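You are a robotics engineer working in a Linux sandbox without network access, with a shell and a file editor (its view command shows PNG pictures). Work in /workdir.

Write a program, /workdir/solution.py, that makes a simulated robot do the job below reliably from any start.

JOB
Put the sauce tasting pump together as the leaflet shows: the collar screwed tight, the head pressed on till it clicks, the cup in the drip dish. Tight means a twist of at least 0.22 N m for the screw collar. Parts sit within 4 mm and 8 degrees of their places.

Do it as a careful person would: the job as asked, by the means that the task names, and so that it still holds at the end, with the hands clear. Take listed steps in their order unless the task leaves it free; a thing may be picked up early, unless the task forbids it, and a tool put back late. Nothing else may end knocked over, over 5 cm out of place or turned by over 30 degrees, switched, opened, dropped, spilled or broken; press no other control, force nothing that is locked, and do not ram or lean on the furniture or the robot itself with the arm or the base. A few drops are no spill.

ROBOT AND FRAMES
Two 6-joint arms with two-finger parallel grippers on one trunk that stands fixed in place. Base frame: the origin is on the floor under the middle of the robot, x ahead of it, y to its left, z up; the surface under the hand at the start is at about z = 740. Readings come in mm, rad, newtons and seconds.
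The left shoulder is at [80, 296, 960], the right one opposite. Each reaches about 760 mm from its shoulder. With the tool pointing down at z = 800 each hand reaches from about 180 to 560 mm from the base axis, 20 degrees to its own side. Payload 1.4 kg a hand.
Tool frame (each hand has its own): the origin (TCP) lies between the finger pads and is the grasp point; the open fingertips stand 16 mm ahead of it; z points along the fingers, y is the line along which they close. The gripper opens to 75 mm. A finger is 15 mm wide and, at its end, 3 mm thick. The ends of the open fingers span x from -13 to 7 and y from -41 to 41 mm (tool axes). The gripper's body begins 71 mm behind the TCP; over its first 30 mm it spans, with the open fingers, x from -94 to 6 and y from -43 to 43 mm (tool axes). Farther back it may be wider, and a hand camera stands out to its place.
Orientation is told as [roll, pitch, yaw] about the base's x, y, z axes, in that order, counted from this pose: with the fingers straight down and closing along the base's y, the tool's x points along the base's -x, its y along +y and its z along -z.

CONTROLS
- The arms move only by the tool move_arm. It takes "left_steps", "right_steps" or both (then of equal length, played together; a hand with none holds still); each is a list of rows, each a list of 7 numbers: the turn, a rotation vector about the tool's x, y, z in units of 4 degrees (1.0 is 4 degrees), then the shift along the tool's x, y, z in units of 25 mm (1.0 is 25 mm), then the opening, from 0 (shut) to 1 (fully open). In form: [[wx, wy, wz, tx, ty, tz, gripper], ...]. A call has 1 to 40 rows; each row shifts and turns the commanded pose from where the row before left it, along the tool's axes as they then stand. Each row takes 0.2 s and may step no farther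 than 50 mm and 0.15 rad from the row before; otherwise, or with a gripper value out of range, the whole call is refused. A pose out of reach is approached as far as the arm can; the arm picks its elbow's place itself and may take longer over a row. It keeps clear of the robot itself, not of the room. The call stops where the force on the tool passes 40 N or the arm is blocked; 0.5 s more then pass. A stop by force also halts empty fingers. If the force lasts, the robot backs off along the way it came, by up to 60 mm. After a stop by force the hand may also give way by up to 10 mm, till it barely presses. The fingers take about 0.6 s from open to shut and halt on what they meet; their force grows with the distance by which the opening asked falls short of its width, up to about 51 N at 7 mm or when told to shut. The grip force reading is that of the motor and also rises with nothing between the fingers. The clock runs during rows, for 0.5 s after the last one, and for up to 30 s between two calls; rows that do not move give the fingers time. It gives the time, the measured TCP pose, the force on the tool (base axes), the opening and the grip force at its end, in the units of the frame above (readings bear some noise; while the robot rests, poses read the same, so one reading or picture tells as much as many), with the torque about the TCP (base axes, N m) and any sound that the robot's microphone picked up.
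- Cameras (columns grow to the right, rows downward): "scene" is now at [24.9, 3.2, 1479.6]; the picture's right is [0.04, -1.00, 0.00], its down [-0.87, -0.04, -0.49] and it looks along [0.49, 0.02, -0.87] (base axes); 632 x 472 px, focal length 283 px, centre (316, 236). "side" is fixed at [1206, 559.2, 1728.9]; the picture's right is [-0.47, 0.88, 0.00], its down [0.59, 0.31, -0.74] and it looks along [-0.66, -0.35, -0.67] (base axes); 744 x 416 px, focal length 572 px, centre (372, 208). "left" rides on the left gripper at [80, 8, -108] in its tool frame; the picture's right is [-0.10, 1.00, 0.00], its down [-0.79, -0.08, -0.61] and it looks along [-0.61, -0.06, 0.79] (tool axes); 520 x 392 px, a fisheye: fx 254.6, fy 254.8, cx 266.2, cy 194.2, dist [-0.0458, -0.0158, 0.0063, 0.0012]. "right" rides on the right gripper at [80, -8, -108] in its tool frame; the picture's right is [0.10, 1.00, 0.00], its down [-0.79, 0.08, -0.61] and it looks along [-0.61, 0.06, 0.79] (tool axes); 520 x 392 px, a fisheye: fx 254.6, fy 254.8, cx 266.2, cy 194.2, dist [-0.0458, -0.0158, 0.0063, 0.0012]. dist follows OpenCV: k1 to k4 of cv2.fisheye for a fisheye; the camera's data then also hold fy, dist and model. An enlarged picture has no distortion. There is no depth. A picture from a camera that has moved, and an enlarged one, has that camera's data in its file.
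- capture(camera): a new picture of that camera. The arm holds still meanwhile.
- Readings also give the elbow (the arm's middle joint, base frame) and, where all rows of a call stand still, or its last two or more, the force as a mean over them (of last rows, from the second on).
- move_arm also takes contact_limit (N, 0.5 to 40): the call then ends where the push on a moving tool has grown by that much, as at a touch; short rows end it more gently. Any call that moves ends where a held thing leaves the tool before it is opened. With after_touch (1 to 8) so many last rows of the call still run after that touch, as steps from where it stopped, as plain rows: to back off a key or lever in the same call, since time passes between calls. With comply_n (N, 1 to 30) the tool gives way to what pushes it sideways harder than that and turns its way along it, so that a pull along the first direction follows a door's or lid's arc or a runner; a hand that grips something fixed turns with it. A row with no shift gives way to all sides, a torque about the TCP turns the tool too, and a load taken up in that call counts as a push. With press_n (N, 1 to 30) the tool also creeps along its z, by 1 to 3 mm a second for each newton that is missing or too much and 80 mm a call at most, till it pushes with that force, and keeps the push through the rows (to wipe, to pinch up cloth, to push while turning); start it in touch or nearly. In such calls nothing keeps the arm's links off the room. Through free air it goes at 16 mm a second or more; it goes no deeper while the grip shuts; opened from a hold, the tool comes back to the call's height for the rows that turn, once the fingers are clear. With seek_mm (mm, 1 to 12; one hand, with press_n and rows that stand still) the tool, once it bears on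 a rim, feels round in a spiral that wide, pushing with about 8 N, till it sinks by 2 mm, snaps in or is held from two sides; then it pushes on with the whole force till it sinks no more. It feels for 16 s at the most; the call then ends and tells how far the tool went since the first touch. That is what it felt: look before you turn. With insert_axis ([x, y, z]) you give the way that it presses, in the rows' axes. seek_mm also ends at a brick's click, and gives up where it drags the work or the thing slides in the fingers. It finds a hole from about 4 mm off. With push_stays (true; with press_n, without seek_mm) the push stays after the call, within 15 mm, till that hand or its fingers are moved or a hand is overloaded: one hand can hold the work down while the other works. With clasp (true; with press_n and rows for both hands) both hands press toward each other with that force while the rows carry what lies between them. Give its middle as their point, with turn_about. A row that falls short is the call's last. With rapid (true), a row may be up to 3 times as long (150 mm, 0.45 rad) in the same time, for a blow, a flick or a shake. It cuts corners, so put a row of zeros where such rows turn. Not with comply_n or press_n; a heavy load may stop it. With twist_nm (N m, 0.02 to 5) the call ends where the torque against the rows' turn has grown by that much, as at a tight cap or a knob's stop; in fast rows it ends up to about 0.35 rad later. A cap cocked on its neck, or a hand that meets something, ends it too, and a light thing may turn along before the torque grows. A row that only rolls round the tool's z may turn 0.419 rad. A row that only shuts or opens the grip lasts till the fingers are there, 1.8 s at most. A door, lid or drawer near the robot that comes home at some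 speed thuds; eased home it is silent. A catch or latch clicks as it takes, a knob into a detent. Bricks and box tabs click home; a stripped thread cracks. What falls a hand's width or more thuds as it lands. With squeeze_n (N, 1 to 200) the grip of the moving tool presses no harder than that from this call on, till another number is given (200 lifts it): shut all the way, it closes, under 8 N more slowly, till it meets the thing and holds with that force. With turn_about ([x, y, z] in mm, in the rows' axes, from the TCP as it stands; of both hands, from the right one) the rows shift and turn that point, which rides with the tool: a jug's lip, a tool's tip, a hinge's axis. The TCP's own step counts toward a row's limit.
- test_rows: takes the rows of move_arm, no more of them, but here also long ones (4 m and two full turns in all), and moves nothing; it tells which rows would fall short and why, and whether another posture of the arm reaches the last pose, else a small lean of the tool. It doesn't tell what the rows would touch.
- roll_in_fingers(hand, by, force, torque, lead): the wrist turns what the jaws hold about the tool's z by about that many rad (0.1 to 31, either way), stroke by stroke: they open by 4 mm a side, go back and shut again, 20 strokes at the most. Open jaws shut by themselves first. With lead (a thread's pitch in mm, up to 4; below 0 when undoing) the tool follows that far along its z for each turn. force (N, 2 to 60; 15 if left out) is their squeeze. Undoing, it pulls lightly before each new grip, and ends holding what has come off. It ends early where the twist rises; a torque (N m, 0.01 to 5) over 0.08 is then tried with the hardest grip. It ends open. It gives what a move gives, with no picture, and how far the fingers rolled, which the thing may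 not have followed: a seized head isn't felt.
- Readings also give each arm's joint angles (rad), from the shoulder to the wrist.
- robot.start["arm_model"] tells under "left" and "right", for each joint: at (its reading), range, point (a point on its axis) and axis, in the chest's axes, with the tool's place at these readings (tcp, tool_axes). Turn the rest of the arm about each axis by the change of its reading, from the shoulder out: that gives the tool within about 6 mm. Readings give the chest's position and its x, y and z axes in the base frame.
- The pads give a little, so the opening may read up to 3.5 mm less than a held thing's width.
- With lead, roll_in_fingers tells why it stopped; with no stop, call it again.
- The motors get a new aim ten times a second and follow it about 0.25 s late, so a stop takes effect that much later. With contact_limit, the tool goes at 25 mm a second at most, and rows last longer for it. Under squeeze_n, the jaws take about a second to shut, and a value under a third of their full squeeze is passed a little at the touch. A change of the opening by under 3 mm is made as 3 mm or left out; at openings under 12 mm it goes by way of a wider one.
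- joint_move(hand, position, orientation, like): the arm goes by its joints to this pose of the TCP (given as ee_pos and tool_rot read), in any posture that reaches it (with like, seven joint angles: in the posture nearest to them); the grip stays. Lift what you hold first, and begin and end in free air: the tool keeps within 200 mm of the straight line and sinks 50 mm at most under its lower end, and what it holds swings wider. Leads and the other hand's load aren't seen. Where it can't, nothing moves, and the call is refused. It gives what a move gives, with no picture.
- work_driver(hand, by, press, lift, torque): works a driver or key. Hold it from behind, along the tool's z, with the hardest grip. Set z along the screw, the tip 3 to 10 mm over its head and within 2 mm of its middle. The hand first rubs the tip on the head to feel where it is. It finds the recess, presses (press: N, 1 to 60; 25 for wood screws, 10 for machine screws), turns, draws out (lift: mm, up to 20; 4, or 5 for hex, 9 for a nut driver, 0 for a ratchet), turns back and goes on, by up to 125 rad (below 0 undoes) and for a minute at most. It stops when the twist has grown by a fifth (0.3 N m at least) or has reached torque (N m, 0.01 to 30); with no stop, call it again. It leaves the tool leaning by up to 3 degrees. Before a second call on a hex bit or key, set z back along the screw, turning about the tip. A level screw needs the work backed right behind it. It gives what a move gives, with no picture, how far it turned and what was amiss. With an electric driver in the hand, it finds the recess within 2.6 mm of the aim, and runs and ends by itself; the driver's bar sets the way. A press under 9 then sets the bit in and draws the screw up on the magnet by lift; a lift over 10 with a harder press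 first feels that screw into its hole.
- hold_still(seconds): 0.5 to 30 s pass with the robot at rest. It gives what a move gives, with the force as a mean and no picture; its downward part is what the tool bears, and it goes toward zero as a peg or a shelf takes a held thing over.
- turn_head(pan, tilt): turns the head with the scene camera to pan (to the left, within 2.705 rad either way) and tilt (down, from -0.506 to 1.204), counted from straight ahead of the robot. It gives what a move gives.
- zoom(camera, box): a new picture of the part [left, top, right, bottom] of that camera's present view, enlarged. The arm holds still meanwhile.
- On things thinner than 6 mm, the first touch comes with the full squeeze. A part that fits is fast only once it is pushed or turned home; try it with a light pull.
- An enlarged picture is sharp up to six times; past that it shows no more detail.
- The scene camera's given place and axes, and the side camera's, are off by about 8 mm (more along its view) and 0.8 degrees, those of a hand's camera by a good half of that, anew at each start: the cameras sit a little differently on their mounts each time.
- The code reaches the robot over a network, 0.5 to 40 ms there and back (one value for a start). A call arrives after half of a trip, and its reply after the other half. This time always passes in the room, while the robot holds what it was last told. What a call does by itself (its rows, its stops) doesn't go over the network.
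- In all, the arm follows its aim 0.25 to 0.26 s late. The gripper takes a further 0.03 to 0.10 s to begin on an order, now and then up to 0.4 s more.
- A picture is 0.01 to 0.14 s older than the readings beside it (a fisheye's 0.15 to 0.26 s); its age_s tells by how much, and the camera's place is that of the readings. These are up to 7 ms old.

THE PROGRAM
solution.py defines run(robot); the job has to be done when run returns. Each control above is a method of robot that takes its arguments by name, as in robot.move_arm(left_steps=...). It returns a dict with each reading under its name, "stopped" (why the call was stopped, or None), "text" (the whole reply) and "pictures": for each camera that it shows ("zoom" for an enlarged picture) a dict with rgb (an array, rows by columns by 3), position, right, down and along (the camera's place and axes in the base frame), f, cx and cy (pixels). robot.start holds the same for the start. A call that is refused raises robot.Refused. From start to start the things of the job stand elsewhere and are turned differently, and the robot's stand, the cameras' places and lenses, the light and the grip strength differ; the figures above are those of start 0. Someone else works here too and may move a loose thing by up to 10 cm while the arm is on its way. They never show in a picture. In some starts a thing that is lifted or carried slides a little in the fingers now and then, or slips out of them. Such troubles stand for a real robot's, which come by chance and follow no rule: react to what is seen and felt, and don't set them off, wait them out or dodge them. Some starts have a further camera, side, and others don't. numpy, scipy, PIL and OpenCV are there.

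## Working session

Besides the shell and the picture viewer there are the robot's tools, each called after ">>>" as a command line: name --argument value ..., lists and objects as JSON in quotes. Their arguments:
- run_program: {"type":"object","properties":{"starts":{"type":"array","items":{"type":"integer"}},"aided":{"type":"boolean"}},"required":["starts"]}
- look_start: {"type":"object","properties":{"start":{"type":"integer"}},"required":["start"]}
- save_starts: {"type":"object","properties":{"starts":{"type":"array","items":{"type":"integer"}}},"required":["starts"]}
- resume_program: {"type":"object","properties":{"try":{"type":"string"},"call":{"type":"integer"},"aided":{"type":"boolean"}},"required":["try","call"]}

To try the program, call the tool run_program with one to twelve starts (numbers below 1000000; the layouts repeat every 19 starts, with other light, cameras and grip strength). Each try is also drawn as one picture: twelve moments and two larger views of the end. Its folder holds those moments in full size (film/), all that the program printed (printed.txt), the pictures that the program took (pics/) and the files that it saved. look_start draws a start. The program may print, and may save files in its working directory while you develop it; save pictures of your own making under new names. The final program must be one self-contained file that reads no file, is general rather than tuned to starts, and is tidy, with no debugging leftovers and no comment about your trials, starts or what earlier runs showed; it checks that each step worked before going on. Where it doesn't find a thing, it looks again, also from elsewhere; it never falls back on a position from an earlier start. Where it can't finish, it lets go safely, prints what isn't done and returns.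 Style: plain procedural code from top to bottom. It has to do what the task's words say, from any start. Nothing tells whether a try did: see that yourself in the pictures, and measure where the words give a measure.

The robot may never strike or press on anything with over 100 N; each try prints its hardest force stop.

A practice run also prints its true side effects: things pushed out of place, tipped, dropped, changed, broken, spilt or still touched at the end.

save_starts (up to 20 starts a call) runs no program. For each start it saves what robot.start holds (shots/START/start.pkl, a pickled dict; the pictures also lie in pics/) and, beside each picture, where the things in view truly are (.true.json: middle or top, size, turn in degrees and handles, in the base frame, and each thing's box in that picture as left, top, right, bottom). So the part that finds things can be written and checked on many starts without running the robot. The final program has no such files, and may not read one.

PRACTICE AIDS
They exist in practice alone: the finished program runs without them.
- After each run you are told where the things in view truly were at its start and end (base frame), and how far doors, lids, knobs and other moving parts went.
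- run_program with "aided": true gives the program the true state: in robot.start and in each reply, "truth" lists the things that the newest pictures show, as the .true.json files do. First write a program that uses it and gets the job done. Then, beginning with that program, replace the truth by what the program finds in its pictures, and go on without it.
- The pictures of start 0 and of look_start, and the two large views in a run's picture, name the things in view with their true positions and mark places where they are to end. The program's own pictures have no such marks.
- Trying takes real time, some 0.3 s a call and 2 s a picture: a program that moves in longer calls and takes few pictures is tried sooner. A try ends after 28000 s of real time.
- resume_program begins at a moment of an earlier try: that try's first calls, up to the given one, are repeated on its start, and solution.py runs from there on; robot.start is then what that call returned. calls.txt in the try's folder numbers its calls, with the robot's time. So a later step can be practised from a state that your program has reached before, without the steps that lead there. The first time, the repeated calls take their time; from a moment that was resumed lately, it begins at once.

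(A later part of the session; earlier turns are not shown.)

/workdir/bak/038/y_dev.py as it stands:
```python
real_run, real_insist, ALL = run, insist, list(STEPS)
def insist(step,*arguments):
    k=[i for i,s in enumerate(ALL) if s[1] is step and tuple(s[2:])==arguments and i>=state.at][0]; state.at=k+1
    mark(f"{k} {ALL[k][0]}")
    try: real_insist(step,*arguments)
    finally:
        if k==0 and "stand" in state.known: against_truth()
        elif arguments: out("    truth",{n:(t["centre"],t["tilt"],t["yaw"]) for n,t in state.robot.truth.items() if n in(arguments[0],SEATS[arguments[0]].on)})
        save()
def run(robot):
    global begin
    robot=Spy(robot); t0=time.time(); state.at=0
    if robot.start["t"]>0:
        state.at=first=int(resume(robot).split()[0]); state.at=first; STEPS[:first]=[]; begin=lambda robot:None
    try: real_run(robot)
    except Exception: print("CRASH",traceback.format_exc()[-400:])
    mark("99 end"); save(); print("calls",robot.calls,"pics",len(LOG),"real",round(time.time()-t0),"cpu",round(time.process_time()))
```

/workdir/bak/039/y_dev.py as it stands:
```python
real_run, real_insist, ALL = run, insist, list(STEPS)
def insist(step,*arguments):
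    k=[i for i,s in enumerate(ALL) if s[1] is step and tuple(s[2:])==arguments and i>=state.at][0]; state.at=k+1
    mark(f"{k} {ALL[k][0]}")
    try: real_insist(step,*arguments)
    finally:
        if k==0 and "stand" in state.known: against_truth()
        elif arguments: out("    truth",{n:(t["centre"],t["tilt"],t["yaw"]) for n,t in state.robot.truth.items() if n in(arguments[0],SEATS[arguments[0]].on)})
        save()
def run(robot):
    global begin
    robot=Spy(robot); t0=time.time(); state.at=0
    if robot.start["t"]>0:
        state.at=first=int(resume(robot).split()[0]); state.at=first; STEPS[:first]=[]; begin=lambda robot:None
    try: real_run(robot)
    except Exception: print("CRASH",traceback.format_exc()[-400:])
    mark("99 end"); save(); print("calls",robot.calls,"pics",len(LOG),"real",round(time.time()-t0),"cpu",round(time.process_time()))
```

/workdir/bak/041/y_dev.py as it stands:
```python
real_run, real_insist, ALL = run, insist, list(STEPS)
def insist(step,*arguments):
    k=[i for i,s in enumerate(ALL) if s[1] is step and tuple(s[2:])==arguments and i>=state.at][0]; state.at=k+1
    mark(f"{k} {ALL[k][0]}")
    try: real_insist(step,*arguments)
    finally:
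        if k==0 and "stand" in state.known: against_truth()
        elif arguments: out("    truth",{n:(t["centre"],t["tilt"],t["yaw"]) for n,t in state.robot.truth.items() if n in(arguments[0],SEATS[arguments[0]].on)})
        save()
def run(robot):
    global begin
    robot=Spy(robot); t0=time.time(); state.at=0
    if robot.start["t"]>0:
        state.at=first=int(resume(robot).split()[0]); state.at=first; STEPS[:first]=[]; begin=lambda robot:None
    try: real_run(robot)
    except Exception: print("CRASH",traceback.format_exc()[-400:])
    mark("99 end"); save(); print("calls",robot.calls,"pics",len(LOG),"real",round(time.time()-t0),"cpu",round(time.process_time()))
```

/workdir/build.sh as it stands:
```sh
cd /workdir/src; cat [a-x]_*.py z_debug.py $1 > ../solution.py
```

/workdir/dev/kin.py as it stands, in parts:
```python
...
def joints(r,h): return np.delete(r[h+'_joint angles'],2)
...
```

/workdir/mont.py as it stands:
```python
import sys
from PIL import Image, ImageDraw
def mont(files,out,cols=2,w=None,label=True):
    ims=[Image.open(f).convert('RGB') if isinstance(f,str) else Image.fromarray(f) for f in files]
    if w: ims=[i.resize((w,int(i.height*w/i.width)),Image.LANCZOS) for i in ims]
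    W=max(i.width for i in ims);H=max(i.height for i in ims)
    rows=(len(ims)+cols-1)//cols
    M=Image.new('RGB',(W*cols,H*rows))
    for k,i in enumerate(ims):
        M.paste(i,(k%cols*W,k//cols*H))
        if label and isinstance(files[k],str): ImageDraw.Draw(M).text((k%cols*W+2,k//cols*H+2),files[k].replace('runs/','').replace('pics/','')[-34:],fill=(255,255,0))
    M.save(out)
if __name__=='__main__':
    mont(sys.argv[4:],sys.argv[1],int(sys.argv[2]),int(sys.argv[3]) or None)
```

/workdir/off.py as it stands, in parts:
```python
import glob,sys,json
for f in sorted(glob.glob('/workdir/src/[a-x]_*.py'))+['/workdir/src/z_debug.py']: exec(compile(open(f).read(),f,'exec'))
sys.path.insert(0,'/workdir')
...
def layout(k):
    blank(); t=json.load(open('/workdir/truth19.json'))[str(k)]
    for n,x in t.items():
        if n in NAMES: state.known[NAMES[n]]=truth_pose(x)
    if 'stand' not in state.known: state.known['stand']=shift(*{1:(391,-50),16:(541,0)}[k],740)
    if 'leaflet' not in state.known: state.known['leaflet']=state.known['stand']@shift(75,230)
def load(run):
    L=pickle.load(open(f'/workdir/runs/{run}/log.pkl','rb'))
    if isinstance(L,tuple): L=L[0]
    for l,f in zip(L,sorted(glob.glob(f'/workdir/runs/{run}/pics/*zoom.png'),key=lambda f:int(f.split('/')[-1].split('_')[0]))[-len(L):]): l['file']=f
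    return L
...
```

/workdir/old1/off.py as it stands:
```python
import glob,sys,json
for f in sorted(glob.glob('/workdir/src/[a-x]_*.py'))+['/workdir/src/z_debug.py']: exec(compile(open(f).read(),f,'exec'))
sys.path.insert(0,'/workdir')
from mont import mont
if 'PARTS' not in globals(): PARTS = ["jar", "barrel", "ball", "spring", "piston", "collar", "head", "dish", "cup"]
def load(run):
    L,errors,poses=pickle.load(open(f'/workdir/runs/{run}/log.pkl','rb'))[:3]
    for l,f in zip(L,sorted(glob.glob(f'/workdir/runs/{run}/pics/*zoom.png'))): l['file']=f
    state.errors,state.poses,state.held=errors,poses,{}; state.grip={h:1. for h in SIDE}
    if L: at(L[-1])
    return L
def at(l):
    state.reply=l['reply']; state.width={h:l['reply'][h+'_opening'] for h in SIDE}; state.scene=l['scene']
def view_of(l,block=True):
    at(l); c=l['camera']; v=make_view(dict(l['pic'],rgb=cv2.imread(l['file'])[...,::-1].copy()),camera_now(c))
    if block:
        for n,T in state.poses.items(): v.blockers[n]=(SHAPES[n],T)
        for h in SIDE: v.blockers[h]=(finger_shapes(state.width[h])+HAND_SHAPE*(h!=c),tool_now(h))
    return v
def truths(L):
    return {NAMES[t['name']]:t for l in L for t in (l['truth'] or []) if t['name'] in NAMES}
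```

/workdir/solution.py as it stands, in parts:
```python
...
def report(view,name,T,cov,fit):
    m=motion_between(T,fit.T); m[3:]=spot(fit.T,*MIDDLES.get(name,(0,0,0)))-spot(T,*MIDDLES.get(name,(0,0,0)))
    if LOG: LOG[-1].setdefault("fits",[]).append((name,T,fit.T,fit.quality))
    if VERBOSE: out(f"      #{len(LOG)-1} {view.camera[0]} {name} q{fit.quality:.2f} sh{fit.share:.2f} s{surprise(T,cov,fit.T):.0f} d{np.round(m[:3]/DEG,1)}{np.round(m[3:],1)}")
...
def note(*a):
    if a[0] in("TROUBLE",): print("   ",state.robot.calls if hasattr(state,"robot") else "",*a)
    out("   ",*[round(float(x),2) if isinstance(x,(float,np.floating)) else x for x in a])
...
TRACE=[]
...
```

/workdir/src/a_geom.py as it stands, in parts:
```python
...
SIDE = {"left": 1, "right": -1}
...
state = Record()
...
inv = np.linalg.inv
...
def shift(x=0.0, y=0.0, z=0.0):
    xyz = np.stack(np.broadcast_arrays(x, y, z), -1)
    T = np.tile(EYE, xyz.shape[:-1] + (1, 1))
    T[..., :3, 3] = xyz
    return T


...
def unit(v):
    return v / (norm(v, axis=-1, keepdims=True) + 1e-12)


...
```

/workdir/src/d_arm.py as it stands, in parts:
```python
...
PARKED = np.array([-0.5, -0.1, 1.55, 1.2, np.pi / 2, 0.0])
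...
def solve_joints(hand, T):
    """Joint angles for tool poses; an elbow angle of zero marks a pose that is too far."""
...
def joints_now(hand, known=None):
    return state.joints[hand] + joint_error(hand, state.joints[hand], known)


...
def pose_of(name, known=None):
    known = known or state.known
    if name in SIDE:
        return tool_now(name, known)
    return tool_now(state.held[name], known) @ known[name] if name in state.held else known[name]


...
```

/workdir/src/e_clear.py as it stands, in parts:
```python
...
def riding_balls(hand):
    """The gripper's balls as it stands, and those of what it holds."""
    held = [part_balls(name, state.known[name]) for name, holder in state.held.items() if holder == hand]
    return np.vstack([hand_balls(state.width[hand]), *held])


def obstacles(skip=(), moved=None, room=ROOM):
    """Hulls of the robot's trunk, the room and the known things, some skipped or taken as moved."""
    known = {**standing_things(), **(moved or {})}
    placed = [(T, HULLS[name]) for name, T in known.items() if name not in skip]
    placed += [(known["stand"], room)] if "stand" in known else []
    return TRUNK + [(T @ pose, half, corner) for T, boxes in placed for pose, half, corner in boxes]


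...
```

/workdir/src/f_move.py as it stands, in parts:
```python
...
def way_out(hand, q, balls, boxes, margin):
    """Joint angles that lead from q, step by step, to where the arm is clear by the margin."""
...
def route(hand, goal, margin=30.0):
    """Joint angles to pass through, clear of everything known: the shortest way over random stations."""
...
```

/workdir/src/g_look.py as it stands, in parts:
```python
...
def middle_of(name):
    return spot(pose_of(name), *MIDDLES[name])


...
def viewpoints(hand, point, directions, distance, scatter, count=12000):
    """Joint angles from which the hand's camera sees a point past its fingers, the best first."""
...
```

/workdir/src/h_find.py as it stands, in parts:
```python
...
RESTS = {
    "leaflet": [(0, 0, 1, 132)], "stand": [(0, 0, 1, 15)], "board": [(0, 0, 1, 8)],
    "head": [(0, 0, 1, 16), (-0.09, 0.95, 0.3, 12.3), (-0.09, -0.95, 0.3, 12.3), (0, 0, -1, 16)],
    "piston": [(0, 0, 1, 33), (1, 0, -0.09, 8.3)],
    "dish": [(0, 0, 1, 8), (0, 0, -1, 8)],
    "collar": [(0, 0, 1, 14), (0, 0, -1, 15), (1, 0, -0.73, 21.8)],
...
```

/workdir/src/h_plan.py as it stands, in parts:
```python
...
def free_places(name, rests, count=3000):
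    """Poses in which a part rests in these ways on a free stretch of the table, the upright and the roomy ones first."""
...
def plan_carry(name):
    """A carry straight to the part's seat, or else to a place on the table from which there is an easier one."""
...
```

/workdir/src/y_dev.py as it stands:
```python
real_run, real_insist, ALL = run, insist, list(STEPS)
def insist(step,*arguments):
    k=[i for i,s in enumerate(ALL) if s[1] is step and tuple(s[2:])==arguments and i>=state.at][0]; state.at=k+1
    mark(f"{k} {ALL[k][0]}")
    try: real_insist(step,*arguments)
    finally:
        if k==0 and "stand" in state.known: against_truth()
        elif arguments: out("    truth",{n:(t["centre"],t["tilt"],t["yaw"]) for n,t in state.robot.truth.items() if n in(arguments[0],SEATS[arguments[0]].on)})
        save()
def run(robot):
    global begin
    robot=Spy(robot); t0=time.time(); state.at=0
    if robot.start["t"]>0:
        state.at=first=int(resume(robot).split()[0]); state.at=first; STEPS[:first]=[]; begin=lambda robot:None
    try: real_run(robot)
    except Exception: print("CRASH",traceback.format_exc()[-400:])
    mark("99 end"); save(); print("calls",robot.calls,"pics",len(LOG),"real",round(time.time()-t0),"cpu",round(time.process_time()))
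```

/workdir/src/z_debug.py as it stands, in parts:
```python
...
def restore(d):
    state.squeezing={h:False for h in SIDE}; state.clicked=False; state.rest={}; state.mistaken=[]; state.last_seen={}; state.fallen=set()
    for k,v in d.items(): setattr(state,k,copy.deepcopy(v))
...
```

```bash
cd /workdir; cat > final.sh <<'E'
cd /workdir; python - <<'P'
import glob,re,ast
parts=[open(f).read().strip("\n") for f in sorted(glob.glob("src/[a-x]_*.py"))]
lines=[l for l in "\n\n\n".join(parts).split("\n") if not re.match(r"\s*(note\(|report\(|TRACE\.)",l)]
text="\n".join(lines)+"\n"
ast.parse(text)
for w in ("note(","report(","TRACE","traceback"): assert w not in text,w
open("solution.py","w").write(text)
print(len(lines),"lines; longest",max(map(len,lines)))
P
python -m pyflakes solution.py 2>/dev/null
E
sh final.sh; python - <<'E'
import ast,re
src=open('/workdir/solution.py').read(); t=ast.parse(src)
names=[n.name for n in t.body if isinstance(n,ast.FunctionDef)]+[x.id for n in t.body if isinstance(n,ast.Assign) for tt in n.targets for x in ast.walk(tt) if isinstance(x,ast.Name)]
print([n for n in names if len(re.findall(r'\b'+n+r'\b',src))<2])
for f in t.body:
    if isinstance(f,ast.FunctionDef):
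        st={x.id for x in ast.walk(f) if isinstance(x,ast.Name) and isinstance(x.ctx,ast.Store)}|{a.arg for a in f.args.args}; ld={x.id for x in ast.walk(f) if isinstance(x,ast.Name) and isinstance(x.ctx,ast.Load)}
        if st-ld-{'_'}: print(f.name,st-ld)
print(sum(len(l)>120 for l in src.split("\n")))
E
sh build.sh y_dev.py
```

```text
2111 lines; longest 136
[]
23
```

>>> run_program --starts '[146,147,148,149,150,151,152,154,155,156,157,158]'

```text
start 146: the program ran to its end; ended at 1994 s after 1710 calls; force stops 0; side effects: none; picture: runs/046_start146/film.png
truly, at the start (base frame, mm): square pump jar middle [208.0, -260.0, 792.0], turned 27.0 degrees; pump barrel middle [196.0, 245.0, 753.0], turned 27.0 degrees; valve ball middle [199.0, 128.0, 746.0], turned 92.0 degrees; pump spring middle [362.0, 253.0, 766.0], turned -39.0 degrees; pump piston middle [228.0, 45.0, 773.0], turned -118.0 degrees; drip dish middle [270.0, -363.0, 748.0], turned -24.0 degrees; tasting cup middle [372.0, -323.0, 758.0], turned -139.0 degrees; screw collar middle [221.0, -125.0, 754.0], turned -6.0 degrees; pump head middle [337.0, 435.0, 756.0], turned -90.0 degrees; drying board middle [331.0, 221.0, 767.0], turned -84.0 degrees; pump stand middle [358.0, 0.0, 760.0], turned -90.0 degrees; pump leaflet middle [566.0, 226.0, 873.0], turned -89.0 degrees
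truly, at the end (base frame, mm): square pump jar middle [390.0, -1.0, 802.0], turned 0.0 degrees; pump barrel middle [390.0, -1.0, 813.0], turned -67.0 degrees; valve ball middle [390.0, -1.0, 815.0], turned -68.0 degrees; pump spring middle [390.0, -1.0, 832.0], turned -55.0 degrees; pump piston middle [391.0, -1.0, 883.0], turned 114.0 degrees; drip dish middle [317.0, 0.0, 758.0], turned 90.0 degrees; tasting cup middle [318.0, 0.0, 772.0], turned -143.0 degrees; screw collar middle [390.0, -1.0, 858.0], turned 175.0 degrees; pump head middle [362.0, -1.0, 920.0], turned -90.0 degrees; drying board middle [331.0, 221.0, 767.0], turned -84.0 degrees; pump leaflet middle [566.0, 226.0, 873.0], turned -89.0 degrees
    276 TROUBLE the robot refused a call: row 8 steps farther than a row can; nothing moved
    460 TROUBLE the ball is not where it was
    584 TROUBLE the spring is not where it was
calls 1709 pics 296 real 2191 cpu 260

start 147: the program ran to its end; ended at 2074 s after 1780 calls; force stops 0; side effects: none; picture: runs/046_start147/film.png
truly, at the start (base frame, mm): square pump jar middle [606.0, -179.0, 792.0], turned 78.0 degrees; pump barrel middle [470.0, 285.0, 761.0], turned -106.0 degrees; valve ball middle [301.0, -103.0, 746.0], turned -23.0 degrees; pump spring middle [319.0, -59.0, 758.0], turned 180.0 degrees; pump piston middle [323.0, 253.0, 773.0], turned 141.0 degrees; drip dish middle [493.0, -233.0, 748.0], turned 15.0 degrees; tasting cup middle [550.0, -329.0, 758.0], turned 124.0 degrees; screw collar middle [321.0, -400.0, 754.0], turned 105.0 degrees; pump head middle [380.0, 207.0, 764.0], turned 156.0 degrees; pump stand middle [458.0, -50.0, 760.0], turned -90.0 degrees; drying board middle [425.0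, 244.0, 767.0], turned -92.0 degrees; pump leaflet middle [654.0, 210.0, 873.0], turned -92.0 degrees
truly, at the end (base frame, mm): square pump jar middle [491.0, -50.0, 802.0], turned 90.0 degrees; pump barrel middle [491.0, -50.0, 813.0], turned -19.0 degrees; valve ball middle [491.0, -50.0, 815.0], turned -17.0 degrees; pump spring middle [491.0, -50.0, 832.0], turned 62.0 degrees; pump piston middle [490.0, -50.0, 884.0], turned 54.0 degrees; drip dish middle [418.0, -49.0, 758.0], turned 90.0 degrees; tasting cup middle [416.0, -47.0, 772.0], turned 174.0 degrees; screw collar middle [491.0, -50.0, 858.0], turned -149.0 degrees; pump head middle [459.0, -51.0, 919.0], turned -90.0 degrees; drying board middle [425.0, 244.0, 767.0], turned -92.0 degrees
    302 TROUBLE the barrel is stuck short of its seat
    641 TROUBLE the spring is stuck short of its seat
    912 TROUBLE the collar is not where it was
    1251 TROUBLE the right hand met something
calls 1780 pics 283 real 2225 cpu 245

start 148: the program ran to its end; ended at 1897 s after 1645 calls; force stops 0; side effects: none; picture: runs/046_start148/film.png
truly, at the start (base frame, mm): square pump jar middle [457.0, -152.0, 792.0], turned -81.0 degrees; pump barrel middle [347.0, 357.0, 761.0], turned -37.0 degrees; valve ball middle [272.0, 319.0, 754.0], turned -84.0 degrees; pump spring middle [321.0, 235.0, 766.0], turned 171.0 degrees; pump piston middle [274.0, -101.0, 773.0], turned 161.0 degrees; drip dish middle [335.0, -335.0, 748.0], turned 9.0 degrees; tasting cup middle [303.0, -197.0, 758.0], turned 7.0 degrees; screw collar middle [329.0, -130.0, 754.0], turned -176.0 degrees; pump head middle [350.0, 165.0, 764.0], turned 94.0 degrees; drying board middle [330.0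, 259.0, 767.0], turned -88.0 degrees; pump stand middle [408.0, 0.0, 760.0], turned -90.0 degrees; pump leaflet middle [601.0, 277.0, 873.0], turned -89.0 degrees
truly, at the end (base frame, mm): square pump jar middle [439.0, 1.0, 802.0], turned -90.0 degrees; pump barrel middle [440.0, 0.0, 813.0], turned -8.0 degrees; valve ball middle [440.0, 0.0, 815.0], turned -109.0 degrees; pump spring middle [440.0, 1.0, 832.0], turned -178.0 degrees; pump piston middle [439.0, 1.0, 883.0], turned 173.0 degrees; drip dish middle [369.0, 0.0, 758.0], turned 90.0 degrees; tasting cup middle [368.0, 0.0, 772.0], turned -127.0 degrees; screw collar middle [439.0, 1.0, 858.0], turned 175.0 degrees; pump head middle [411.0, 0.0, 920.0], turned -90.0 degrees; drying board middle [330.0, 259.0, 767.0], turned -88.0 degrees; pump leaflet middle [601.0, 277.0, 873.0], turned -89.0 degrees
calls 1645 pics 266 real 2102 cpu 234

start 149: the program ran to its end; ended at 2675 s after 2136 calls; force stops 0; side effects: none; picture: runs/046_start149/film.png
truly, at the start (base frame, mm): square pump jar middle [341.0, -101.0, 792.0], turned -49.0 degrees; pump barrel middle [366.0, 272.0, 756.0], turned 104.0 degrees; valve ball middle [443.0, 394.0, 754.0], turned 171.0 degrees; pump spring middle [368.0, 368.0, 758.0], turned 99.0 degrees; pump piston middle [365.0, 210.0, 748.0], turned 88.0 degrees; drip dish middle [542.0, -277.0, 748.0], turned -15.0 degrees; tasting cup middle [403.0, -249.0, 758.0], turned 8.0 degrees; screw collar middle [499.0, -183.0, 754.0], turned 22.0 degrees; pump head middle [557.0, 373.0, 764.0], turned 16.0 degrees; drying board middle [496.0, 288.0, 767.0], turned -83.0 degrees; pump stand middle [508.0, 0.0, 760.0], turned -90.0 degrees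; pump leaflet middle [720.0, 246.0, 873.0], turned -90.0 degrees
truly, at the end (base frame, mm): square pump jar middle [539.0, -1.0, 802.0], turned 0.0 degrees; pump barrel middle [539.0, 0.0, 813.0], turned 43.0 degrees; valve ball middle [539.0, 0.0, 815.0], turned 75.0 degrees; pump spring middle [538.0, 0.0, 832.0], turned 5.0 degrees; pump piston middle [539.0, 0.0, 883.0], turned 1.0 degrees; drip dish middle [469.0, 0.0, 758.0], turned -90.0 degrees; tasting cup middle [467.0, 2.0, 772.0], turned 72.0 degrees; screw collar middle [539.0, -1.0, 858.0], turned 44.0 degrees; pump head middle [511.0, 0.0, 920.0], turned -91.0 degrees; drying board middle [496.0, 288.0, 767.0], turned -83.0 degrees
    527 TROUBLE the spring is not where it was
    559 TROUBLE the spring is not where it was
    603 TROUBLE the spring lies badly in the fingers
    608 TROUBLE the spring lies badly in the fingers
    613 TROUBLE the spring lies badly in the fingers
    659 TROUBLE no hand can get at the spring
    1700 TROUBLE the dish is stuck short of its seat
    1768 TROUBLE the dish is stuck short of its seat
calls 2136 pics 358 real 2777 cpu 417

start 150: the program ran to its end; ended at 1983 s after 1660 calls; force stops 0; side effects: none; picture: runs/046_start150/film.png
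truly, at the start (base frame, mm): square pump jar middle [330.0, -150.0, 792.0], turned 25.0 degrees; pump barrel middle [277.0, 470.0, 753.0], turned -84.0 degrees; valve ball middle [495.0, 174.0, 746.0], turned 154.0 degrees; pump spring middle [255.0, 174.0, 758.0], turned -118.0 degrees; pump piston middle [263.0, 89.0, 773.0], turned -158.0 degrees; drip dish middle [249.0, -12.0, 748.0], turned 43.0 degrees; tasting cup middle [476.0, -274.0, 758.0], turned 71.0 degrees; screw collar middle [561.0, -195.0, 754.0], turned -118.0 degrees; pump head middle [394.0, 204.0, 762.0], turned 32.0 degrees; drying board middle [381.0, 310.0, 767.0], turned -88.0 degrees; pump stand middle [408.0, 50.0, 760.0], turned -90.0 degrees; pump leaflet middle [614.0, 290.0, 873.0], turned -90.0 degrees
truly, at the end (base frame, mm): square pump jar middle [441.0, 49.0, 802.0], turned 90.0 degrees; pump barrel middle [441.0, 49.0, 813.0], turned 76.0 degrees; valve ball middle [441.0, 49.0, 815.0], turned -151.0 degrees; pump spring middle [442.0, 50.0, 832.0], turned 25.0 degrees; pump piston middle [441.0, 49.0, 883.0], turned 142.0 degrees; drip dish middle [369.0, 51.0, 758.0], turned -90.0 degrees; tasting cup middle [370.0, 51.0, 772.0], turned 104.0 degrees; screw collar middle [441.0, 49.0, 858.0], turned -54.0 degrees; pump head middle [413.0, 49.0, 920.0], turned -90.0 degrees; drying board middle [381.0, 310.0, 767.0], turned -88.0 degrees; pump leaflet middle [614.0, 290.0, 873.0], turned -90.0 degrees
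    643 TROUBLE the spring is stuck short of its seat
calls 1660 pics 278 real 2216 cpu 273

start 151: the program did not end by itself; ended at 1556 s after 1365 calls; force stops 0; side effects: pump drip is still touched; picture: runs/046_start151/film.png
truly, at the start (base frame, mm): square pump jar middle [407.0, -136.0, 792.0], turned 163.0 degrees; pump barrel middle [342.0, 504.0, 753.0], turned 46.0 degrees; valve ball middle [474.0, 386.0, 746.0], turned 180.0 degrees; pump spring middle [326.0, 186.0, 758.0], turned -97.0 degrees; pump piston middle [406.0, 271.0, 781.0], turned -44.0 degrees; drip dish middle [597.0, -138.0, 748.0], turned -172.0 degrees; tasting cup middle [282.0, -71.0, 758.0], turned -96.0 degrees; screw collar middle [469.0, -249.0, 754.0], turned -18.0 degrees; pump head middle [249.0, 81.0, 756.0], turned 40.0 degrees; drying board middle [384.0, 342.0, 767.0], turned -87.0 degrees; pump leaflet middle [599.0, 189.0, 873.0], turned -90.0 degrees; pump stand middle [408.0, 50.0, 760.0], turned -90.0 degrees
truly, at the end (base frame, mm): square pump jar middle [441.0, 51.0, 802.0], turned -180.0 degrees; pump barrel middle [441.0, 50.0, 813.0], turned -53.0 degrees; valve ball middle [441.0, 50.0, 815.0], turned 2.0 degrees; pump spring middle [441.0, 51.0, 832.0], turned -58.0 degrees; pump piston middle [439.0, 50.0, 884.0], turned -109.0 degrees; drip dish middle [382.0, -258.0, 825.0], turned 114.0 degrees; tasting cup middle [282.0, -71.0, 758.0], turned -96.0 degrees; screw collar middle [441.0, 51.0, 858.0], turned -74.0 degrees; pump head middle [409.0, 50.0, 919.0], turned -90.0 degrees; pump stand middle [408.0, 50.0, 760.0], turned -90.0 degrees; drying board middle [384.0, 342.0, 767.0], turned -87.0 degrees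; pump leaflet middle [599.0, 189.0, 873.0], turned -90.0 degrees
    379 TROUBLE the fingers do not get down to the ball

start 152: the program ran to its end; ended at 1713 s after 1482 calls; force stops 0; side effects: none; picture: runs/046_start152/film.png
truly, at the start (base frame, mm): square pump jar middle [346.0, -279.0, 792.0], turned 164.0 degrees; pump barrel middle [432.0, 206.0, 761.0], turned 148.0 degrees; valve ball middle [296.0, 395.0, 746.0], turned 151.0 degrees; pump spring middle [536.0, 251.0, 758.0], turned 106.0 degrees; pump piston middle [346.0, 345.0, 781.0], turned -146.0 degrees; drip dish middle [320.0, 47.0, 748.0], turned 77.0 degrees; tasting cup middle [528.0, -211.0, 758.0], turned -43.0 degrees; screw collar middle [654.0, -68.0, 754.0], turned -55.0 degrees; pump head middle [322.0, 196.0, 762.0], turned -109.0 degrees; drying board middle [420.0, 295.0, 767.0], turned -90.0 degrees; pump stand middle [458.0, 50.0, 760.0], turned -90.0 degrees; pump leaflet middle [668.0, 262.0, 873.0], turned -91.0 degrees
truly, at the end (base frame, mm): square pump jar middle [491.0, 49.0, 802.0], turned 90.0 degrees; pump barrel middle [491.0, 49.0, 813.0], turned 31.0 degrees; valve ball middle [491.0, 49.0, 815.0], turned 91.0 degrees; pump spring middle [491.0, 48.0, 832.0], turned 106.0 degrees; pump piston middle [492.0, 49.0, 883.0], turned 144.0 degrees; drip dish middle [417.0, 50.0, 758.0], turned 90.0 degrees; tasting cup middle [420.0, 50.0, 772.0], turned 37.0 degrees; screw collar middle [491.0, 49.0, 858.0], turned -48.0 degrees; pump head middle [463.0, 49.0, 920.0], turned -90.0 degrees; drying board middle [420.0, 295.0, 767.0], turned -90.0 degrees; pump leaflet middle [668.0, 262.0, 873.0], turned -91.0 degrees
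calls 1482 pics 250 real 1948 cpu 219

start 154: the program ran to its end; ended at 1888 s after 1603 calls; force stops 0; side effects: none; picture: runs/046_start154/film.png
truly, at the start (base frame, mm): square pump jar middle [520.0, -61.0, 792.0], turned -114.0 degrees; pump barrel middle [410.0, 337.0, 753.0], turned -166.0 degrees; valve ball middle [249.0, 118.0, 746.0], turned -176.0 degrees; pump spring middle [209.0, 487.0, 758.0], turned -11.0 degrees; pump piston middle [244.0, -49.0, 773.0], turned 104.0 degrees; drip dish middle [233.0, -149.0, 748.0], turned 48.0 degrees; tasting cup middle [458.0, -203.0, 758.0], turned 176.0 degrees; screw collar middle [218.0, -265.0, 754.0], turned 87.0 degrees; pump head middle [401.0, 166.0, 756.0], turned 92.0 degrees; pump stand middle [358.0, 50.0, 760.0], turned -90.0 degrees; drying board middle [250.0, 277.0, 767.0], turned -98.0 degrees; pump leaflet middle [564.0, 290.0, 873.0], turned -90.0 degrees
truly, at the end (base frame, mm): square pump jar middle [391.0, 49.0, 802.0], turned -90.0 degrees; pump barrel middle [391.0, 49.0, 813.0], turned -158.0 degrees; valve ball middle [391.0, 49.0, 815.0], turned 127.0 degrees; pump spring middle [392.0, 49.0, 832.0], turned -4.0 degrees; pump piston middle [391.0, 49.0, 883.0], turned 165.0 degrees; drip dish middle [319.0, 51.0, 758.0], turned -90.0 degrees; tasting cup middle [319.0, 50.0, 772.0], turned -154.0 degrees; screw collar middle [391.0, 49.0, 858.0], turned -70.0 degrees; pump head middle [362.0, 49.0, 920.0], turned -90.0 degrees; pump leaflet middle [564.0, 290.0, 873.0], turned -90.0 degrees; drying board middle [250.0, 277.0, 767.0], turned -98.0 degrees
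    606 TROUBLE the spring is stuck short of its seat
    1057 TROUBLE the collar does not sit right
calls 1603 pics 271 real 2074 cpu 236

start 155: the program ran to its end; ended at 1789 s after 1555 calls; force stops 0; side effects: none; picture: runs/046_start155/film.png
truly, at the start (base frame, mm): square pump jar middle [296.0, -77.0, 792.0], turned -36.0 degrees; pump barrel middle [411.0, 504.0, 753.0], turned -155.0 degrees; valve ball middle [226.0, 472.0, 746.0], turned 168.0 degrees; pump spring middle [314.0, 353.0, 766.0], turned -106.0 degrees; pump piston middle [311.0, 410.0, 781.0], turned 123.0 degrees; drip dish middle [272.0, -262.0, 748.0], turned 41.0 degrees; tasting cup middle [467.0, -91.0, 758.0], turned 171.0 degrees; screw collar middle [186.0, -115.0, 754.0], turned -21.0 degrees; pump head middle [407.0, 215.0, 756.0], turned -92.0 degrees; pump stand middle [358.0, 100.0, 760.0], turned -90.0 degrees; drying board middle [320.0, 345.0, 767.0], turned -90.0 degrees; pump leaflet middle [564.0, 340.0, 873.0], turned -90.0 degrees
truly, at the end (base frame, mm): square pump jar middle [390.0, 100.0, 802.0], turned -91.0 degrees; pump barrel middle [390.0, 99.0, 813.0], turned 109.0 degrees; valve ball middle [390.0, 99.0, 815.0], turned -64.0 degrees; pump spring middle [391.0, 100.0, 832.0], turned -49.0 degrees; pump piston middle [389.0, 100.0, 884.0], turned 166.0 degrees; drip dish middle [319.0, 100.0, 758.0], turned 90.0 degrees; tasting cup middle [319.0, 100.0, 772.0], turned -158.0 degrees; screw collar middle [390.0, 100.0, 858.0], turned 133.0 degrees; pump head middle [360.0, 100.0, 920.0], turned -90.0 degrees; drying board middle [320.0, 345.0, 767.0], turned -90.0 degrees; pump leaflet middle [564.0, 340.0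, 873.0], turned -90.0 degrees
calls 1555 pics 266 real 2043 cpu 232

start 156: the program ran to its end; ended at 1923 s after 1607 calls; force stops 0; side effects: none; picture: runs/046_start156/film.png
truly, at the start (base frame, mm): square pump jar middle [392.0, -282.0, 792.0], turned -96.0 degrees; pump barrel middle [456.0, 363.0, 753.0], turned -52.0 degrees; valve ball middle [312.0, 212.0, 754.0], turned -180.0 degrees; pump spring middle [299.0, -50.0, 758.0], turned -125.0 degrees; pump piston middle [351.0, 282.0, 773.0], turned -75.0 degrees; drip dish middle [533.0, -527.0, 748.0], turned -105.0 degrees; tasting cup middle [392.0, -476.0, 758.0], turned 7.0 degrees; screw collar middle [304.0, -111.0, 754.0], turned -90.0 degrees; pump head middle [343.0, 96.0, 764.0], turned 63.0 degrees; drying board middle [385.0, 123.0, 767.0], turned -91.0 degrees; pump stand middle [458.0, -100.0, 760.0], turned -90.0 degrees; pump leaflet middle [662.0, 113.0, 873.0], turned -91.0 degrees
truly, at the end (base frame, mm): square pump jar middle [491.0, -100.0, 802.0], turned -90.0 degrees; pump barrel middle [491.0, -100.0, 813.0], turned 126.0 degrees; valve ball middle [491.0, -100.0, 815.0], turned 146.0 degrees; pump spring middle [492.0, -99.0, 832.0], turned -145.0 degrees; pump piston middle [492.0, -100.0, 883.0], turned -137.0 degrees; drip dish middle [418.0, -100.0, 758.0], turned -90.0 degrees; tasting cup middle [421.0, -100.0, 772.0], turned 80.0 degrees; screw collar middle [491.0, -100.0, 858.0], turned 157.0 degrees; pump head middle [463.0, -99.0, 919.0], turned -91.0 degrees
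calls 1607 pics 266 real 2128 cpu 252

start 157: the program did not end by itself; ended at 1299 s after 1228 calls; force stops 0; side effects: pump drip is still touched; picture: runs/046_start157/film.png
truly, at the start (base frame, mm): square pump jar middle [504.0, -321.0, 792.0], turned -172.0 degrees; pump barrel middle [204.0, -10.0, 753.0], turned 5.0 degrees; valve ball middle [364.0, 215.0, 754.0], turned -62.0 degrees; pump spring middle [227.0, 211.0, 758.0], turned 143.0 degrees; pump piston middle [346.0, 344.0, 773.0], turned -109.0 degrees; drip dish middle [195.0, -384.0, 748.0], turned 134.0 degrees; tasting cup middle [467.0, -440.0, 758.0], turned 178.0 degrees; screw collar middle [268.0, -234.0, 754.0], turned 171.0 degrees; pump head middle [383.0, 92.0, 764.0], turned -67.0 degrees; pump stand middle [358.0, -100.0, 760.0], turned -90.0 degrees; drying board middle [356.0, 143.0, 767.0], turned -91.0 degrees; pump leaflet middle [567.0, 144.0, 873.0], turned -92.0 degrees
truly, at the end (base frame, mm): square pump jar middle [391.0, -99.0, 802.0], turned -90.0 degrees; pump barrel middle [390.0, -100.0, 813.0], turned 115.0 degrees; valve ball middle [390.0, -100.0, 815.0], turned -25.0 degrees; pump spring middle [389.0, -99.0, 832.0], turned 98.0 degrees; pump piston middle [390.0, -99.0, 883.0], turned 161.0 degrees; drip dish middle [200.0, -387.0, 822.0], turned 134.0 degrees; tasting cup middle [467.0, -440.0, 758.0], turned 178.0 degrees; screw collar middle [391.0, -99.0, 858.0], turned -154.0 degrees; pump head middle [362.0, -99.0, 920.0], turned -90.0 degrees; pump stand middle [358.0, -100.0, 760.0], turned -90.0 degrees; drying board middle [356.0, 143.0, 767.0], turned -91.0 degrees
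    1187 TROUBLE no hand can get at the dish

start 158: the program ran to its end; ended at 1981 s after 1630 calls; force stops 0; side effects: none; picture: runs/046_start158/film.png
truly, at the start (base frame, mm): square pump jar middle [512.0, -207.0, 792.0], turned -15.0 degrees; pump barrel middle [291.0, 120.0, 761.0], turned -95.0 degrees; valve ball middle [237.0, 65.0, 746.0], turned -50.0 degrees; pump spring middle [486.0, 113.0, 758.0], turned 91.0 degrees; pump piston middle [464.0, 58.0, 773.0], turned -92.0 degrees; drip dish middle [438.0, -391.0, 748.0], turned -38.0 degrees; tasting cup middle [408.0, -230.0, 758.0], turned 15.0 degrees; screw collar middle [305.0, -270.0, 754.0], turned 129.0 degrees; pump head middle [362.0, 299.0, 762.0], turned -139.0 degrees; drying board middle [370.0, 195.0, 767.0], turned -90.0 degrees; pump stand middle [408.0, -50.0, 760.0], turned -90.0 degrees; pump leaflet middle [613.0, 171.0, 873.0], turned -91.0 degrees
truly, at the end (base frame, mm): square pump jar middle [441.0, -51.0, 802.0], turned 0.0 degrees; pump barrel middle [440.0, -51.0, 813.0], turned 96.0 degrees; valve ball middle [440.0, -51.0, 815.0], turned -46.0 degrees; pump spring middle [441.0, -51.0, 832.0], turned 115.0 degrees; pump piston middle [440.0, -51.0, 884.0], turned -95.0 degrees; drip dish middle [369.0, -51.0, 758.0], turned 90.0 degrees; tasting cup middle [369.0, -50.0, 772.0], turned -134.0 degrees; screw collar middle [441.0, -51.0, 858.0], turned -151.0 degrees; pump head middle [410.0, -51.0, 919.0], turned -90.0 degrees; drying board middle [370.0, 195.0, 767.0], turned -90.0 degrees; pump leaflet middle [613.0, 171.0, 873.0], turned -91.0 degrees
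    312 TROUBLE the right arm was stopped: stopped in row 9 (right hand): the held thing left the tool; the commanded pose is now the measured one
calls 1630 pics 263 real 2203 cpu 272
```

```bash
cd /workdir; for s in 151 157; do echo "--- $s"; cat runs/046_start$s/printed.txt | tail; tail -5 runs/046_start$s/calls.txt; ls -la --time-style=full-iso runs/046_start$s | cut -c20-; ls -la --time-style=full-iso runs/046_start$s/pics | tail -2; tail -3 runs/046_start$s/out.txt | cut -c1-200; done; free -g; nproc; dmesg 2>/dev/null | tail -5; cat /sys/fs/cgroup/memory.max /sys/fs/cgroup/memory.peak /sys/fs/cgroup/memory.events 2>/dev/null; df -h /workdir
```

```text
--- 151
    379 TROUBLE the fingers do not get down to the ball
1361 1548.5 s zoom
1362 1551.8 s move_arm
1363 1554.9 s move_arm
1364 1556.2 s hold_still
1365 1556.5 s zoom

t agent     4096 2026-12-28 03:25:44.264012526 +0000 .
t agent     4096 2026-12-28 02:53:22.291930617 +0000 ..
t agent    28741 1970-01-01 00:00:00.000000000 +0000 calls.txt
t agent     4096 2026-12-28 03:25:35.100012140 +0000 film
t agent  1190652 1970-01-01 00:00:00.000000000 +0000 film.png
t agent 37911762 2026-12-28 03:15:27.099986495 +0000 log.pkl
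t agent  2195371 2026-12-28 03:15:27.114217485 +0000 marks.pkl
t agent    30826 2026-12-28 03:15:27.056121843 +0000 out.txt
t agent    20480 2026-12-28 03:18:33.867994373 +0000 pics
t agent       56 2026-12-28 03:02:01.227582320 +0000 printed.txt
t agent   110648 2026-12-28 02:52:46.462040631 +0000 solution.py
-rw-r--r-- 1 agent agent    195 1970-01-01 00:00:00.000000000 +0000 999_zoom.json
-rw-r--r-- 1 agent agent 347485 1970-01-01 00:00:00.000000000 +0000 999_zoom.png
      #207 r head q0.84 sh1.00 s1 d[-0.2  0.3 -0.2][ 0.5 -0.7 -0. ]
    misplaced head [-0.99  3.82  0.03  1.85  0.16  0.  ]
    truth {}
--- 157
    1187 TROUBLE no hand can get at the dish
1224 1291.7 s zoom
1225 1294.2 s move_arm
1226 1297.4 s move_arm
1227 1298.5 s hold_still
1228 1298.5 s zoom

t agent     4096 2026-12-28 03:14:39.243984477 +0000 .
t agent     4096 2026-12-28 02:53:22.291930617 +0000 ..
t agent    25533 1970-01-01 00:00:00.000000000 +0000 calls.txt
t agent     4096 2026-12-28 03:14:32.427984189 +0000 film
t agent  1199681 1970-01-01 00:00:00.000000000 +0000 film.png
t agent 37734071 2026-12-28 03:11:27.167976375 +0000 log.pkl
t agent  2194897 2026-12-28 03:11:27.191976376 +0000 marks.pkl
t agent    32781 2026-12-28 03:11:27.111352701 +0000 out.txt
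t agent    20480 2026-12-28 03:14:06.631983101 +0000 pics
t agent       45 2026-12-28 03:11:37.579976815 +0000 printed.txt
t agent   110648 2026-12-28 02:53:00.403936223 +0000 solution.py
-rw-r--r-- 1 agent agent    199 1970-01-01 00:00:00.000000000 +0000 999_zoom.json
-rw-r--r-- 1 agent agent 314227 1970-01-01 00:00:00.000000000 +0000 999_zoom.png
      #206 r head q0.84 sh1.00 s2 d[ 0.4  0.5 -0.6][ 0.4 -0.9 -0.6]
    misplaced head [-1.03  0.59  0.19  0.17 -0.65  0.  ]
    truth {}
               total        used        free      shared  buff/cache   available
Mem:               3           0           3           0           0           3
Swap:              0           0           0
2
Filesystem      Size  Used Avail Use% Mounted on
/dev/vda        252G   15G   67G  19% /
```

```bash
cd /workdir; cat > /tmp/mem.py <<'E'
exec(open('/workdir/off.py').read())
import tracemalloc,resource
M=pickle.load(open('/workdir/runs/046_start157/marks.pkl','rb')); m=M[-1]; restore(m['state']); print(m['label'], resource.getrusage(0).ru_maxrss//1024)
def T(label,f):
    tracemalloc.start(); t=time.time(); r=f(); print(label,round(tracemalloc.get_traced_memory()[1]/1e6),'MB',round(time.time()-t,1),'s'); tracemalloc.stop(); return r
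layout(5); state.joints={h:PARKED.copy() for h in SIDE}
for n in ('dish','cup','jar','ball','head'):
    plan,direct=T('plan '+n,lambda:plan_carry(n))
plan,direct=plan_carry('dish'); h=plan.hand
T('viewpoints',lambda:viewpoints('left',middle_of('stand'),unit(np.array([(0.3,-0.2,-1)])),260,0.15))
state.joints[h]=solve_joints(h,shift(z=5)@pose_of('dish')@plan.grasp); state.held['dish']=h; state.known['dish']=inv(plan.grasp); state.width[h]=plan.hold.width
print(len(riding_balls(h)))
T('way_out',lambda:way_out(h,joints_now(h),riding_balls(h),obstacles(),30))
T('route',lambda:route(h,PARKED))
T('free',lambda:free_places('dish',RESTS['dish']))
E
python /tmp/mem.py
```

```text
11 the head upright 90
plan dish 333 MB 6.3 s
plan cup 332 MB 2.1 s
plan jar 331 MB 1.3 s
plan ball 333 MB 3.9 s
plan head 330 MB 3.9 s
viewpoints 63 MB 0.1 s
270
way_out 681 MB 1.9 s
route 660 MB 1.9 s
free 41 MB 1.1 s
```

```bash
cd /workdir; ls; cat src/e_clear.py; cat /tmp/mem.py
```

```text
bak
build.sh
cal.pkl
cal2.pkl
cal3.pkl
cal4.pkl
cal5.pkl
cmp.sh
dev
ed.py
final.sh
m.png
m2.png
m3.png
m_barrel.png
m_head.png
mont.py
off.py
old1
old2
parts4.pkl
parts5.pkl
parts6.pkl
pics
runs
shots
shp.py
solution.py
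src
start0
sum.sh
t.py
truth19.json
# ---------------------------------------------------------------- keeping clear

HAND_BALLS = np.array(
    [(x, y, -74, 14) for x in np.linspace(-82, -5, 5) for y in (-32, -11, 11, 32)] + [(-80, 0, -93, 19)]
    + [(-44, 0, z, 31) for z in (-100, -120, -140)] + [(x, 0, -119, 10) for x in range(-5, 70, 14)]
    + [(85, y, -118, 20) for y in (-8, 8)], float)
LINK_BALLS = [np.array(balls, float) for balls in (
    [(0, 0, 180, 55), (0, 0, 264, 60)],
    [(60, 0, 55, 55), (120, 0, 60, 48), (180, 0, 60, 48), (245, 0, 60, 50)],
    [(74, 0, 0, 42), (74, 0, 50, 42), (74, 0, 70, 42), (37, 0, 25, 42)])]
HAND_SHAPE = [block((-94, 6), (-43, 43), (-88, -57)), solid([(-170, 30), (-88, 30)], at=shift(-44)),
              block((70, 104), (-22, 22), (-134, -100)), block((-20, 70), (-10, 10), (-125, -113))]
TRUNK = hulls([block((-300, 158), (-435, 435), (795, 862)), solid([(860, 45), (1560, 45)]),
               *(solid([(860, 55), (990, 55)], at=shift(60, y)) for y in (300, -300))])
# What the robot keeps its arms out of, going by their readings.
KEEP_OUT = hulls([block((-300, 168), (-470, 470), (785, 864)),
                  *(solid([(860, 75), (1005, 75)], at=shift(60, y)) for y in (300, -300))])
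# The fittings behind the work and the wall beside it, in the stand's frame.
ROOM = hulls([block((290, 900), (-900, 700), (0, 350)), block((-900, 900), (-900, -680), (0, 900))])


def hand_balls(opening):
    """Balls (x, y, z, radius) that fill the gripper, in the tool frame."""
    rows = []
    for z, count in ((14.3, 3), (9, 3), (3, 3), (-4, 4), (-12, 4), (-22, 4), (-34, 4), (-46, 4), (-59, 5)):
        edge, radius = np.interp(z, FINGER[:, 0], FINGER[:, 1]), np.interp(z, FINGER[:, 0], FINGER[:, 2]) / 2
        places = np.linspace(edge + radius, FINGER_BACK + 1 - radius, count)
        rows += [(x, side * (opening / 2 + radius), z, radius) for x in places for side in (1, -1)]
    return np.vstack([rows, HAND_BALLS])


def part_balls(name, T):
    """Balls that fill a part at T."""
    rows = []
    for pose, half, corner in HULLS[name]:
        radius = norm(half[:2] - corner) + corner
        heights = np.linspace(-half[2], half[2], int(2 * half[2] / max(radius, 6)) + 2) * 0.8
        if radius < 15:
            rows += [(*spot(T @ pose, z=z), radius) for z in heights]
        else:
            rims = [ring(z, *(half[:2] - 4), max(corner - 4, 0), 0, 0)[::6] for z in heights]
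            rows += [(*point, 5) for point in carry(T @ pose, np.vstack(rims))]
    return np.array(rows)


def arm_balls(hand, q, balls):
    """Centres and radii of the balls that fill an arm, with these balls riding on its tool."""
    frames = links(hand, q)
    centres = [carry(T, b[:, :3]) for T, b in zip((*frames[:3], frames[-1]), (*LINK_BALLS, balls))]
    return np.concatenate(centres, -2), np.concatenate([b[:, 3] for b in (*LINK_BALLS, balls)])


def riding_balls(hand):
    """The gripper's balls as it stands, and those of what it holds."""
    held = [part_balls(name, state.known[name]) for name, holder in state.held.items() if holder == hand]
    return np.vstack([hand_balls(state.width[hand]), *held])


def obstacles(skip=(), moved=None, room=ROOM):
    """Hulls of the robot's trunk, the room and the known things, some skipped or taken as moved."""
    known = {**standing_things(), **(moved or {})}
    placed = [(T, HULLS[name]) for name, T in known.items() if name not in skip]
    placed += [(known["stand"], room)] if "stand" in known else []
    return TRUNK + [(T @ pose, half, corner) for T, boxes in placed for pose, half, corner in boxes]


def distance_to(boxes, centres, radii, horizon=60.0):
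    """The least distance between each set of balls and these hulls, counted up to the horizon."""
    least = np.full(centres.shape[:-2], horizon)
    flat, each = centres.reshape(-1, 3), np.broadcast_to(radii, centres.shape[:-1]).ravel()
    for T, half, corner in boxes:
        extent = np.abs(T[:3, :3]) @ half + horizon
        near = np.flatnonzero(np.abs(flat[:, 2] - T[2, 3]) < extent[2] + each)
        near = near[(np.abs(flat[near, :2] - T[:2, 3]) < extent[:2] + each[near, None]).all(1)]
        np.minimum.at(least.reshape(-1), near // len(radii), hull_distance(T, half, corner, flat[near]) - each[near])
    return least


def clearance(hand, q, balls, boxes, other_q=None):
    """How far the arm stays from the table, these hulls and the other arm, for each set of joint angles."""
    centres, radii = arm_balls(hand, q, balls)
    least = np.minimum(distance_to(boxes, centres, radii), (centres[..., 2] - radii).min(-1) - TABLE)
    least = np.minimum(least, distance_to(KEEP_OUT, *arm_balls(hand, q - joint_error(hand, q), balls)))
    other = OTHER[hand]
    theirs, sizes = arm_balls(other, joints_now(other) if other_q is None else other_q, riding_balls(other))
    apart = cdist(centres.reshape(-1, 3), theirs[sizes > 4]) - sizes[sizes > 4]
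    return np.minimum(least, (apart.min(1).reshape(centres.shape[:-1]) - radii).min(-1) - 10)


exec(open('/workdir/off.py').read())
import tracemalloc,resource
M=pickle.load(open('/workdir/runs/046_start157/marks.pkl','rb')); m=M[-1]; restore(m['state']); print(m['label'], resource.getrusage(0).ru_maxrss//1024)
def T(label,f):
    tracemalloc.start(); t=time.time(); r=f(); print(label,round(tracemalloc.get_traced_memory()[1]/1e6),'MB',round(time.time()-t,1),'s'); tracemalloc.stop(); return r
layout(5); state.joints={h:PARKED.copy() for h in SIDE}
for n in ('dish','cup','jar','ball','head'):
    plan,direct=T('plan '+n,lambda:plan_carry(n))
plan,direct=plan_carry('dish'); h=plan.hand
T('viewpoints',lambda:viewpoints('left',middle_of('stand'),unit(np.array([(0.3,-0.2,-1)])),260,0.15))
state.joints[h]=solve_joints(h,shift(z=5)@pose_of('dish')@plan.grasp); state.held['dish']=h; state.known['dish']=inv(plan.grasp); state.width[h]=plan.hold.width
print(len(riding_balls(h)))
T('way_out',lambda:way_out(h,joints_now(h),riding_balls(h),obstacles(),30))
T('route',lambda:route(h,PARKED))
T('free',lambda:free_places('dish',RESTS['dish']))
```

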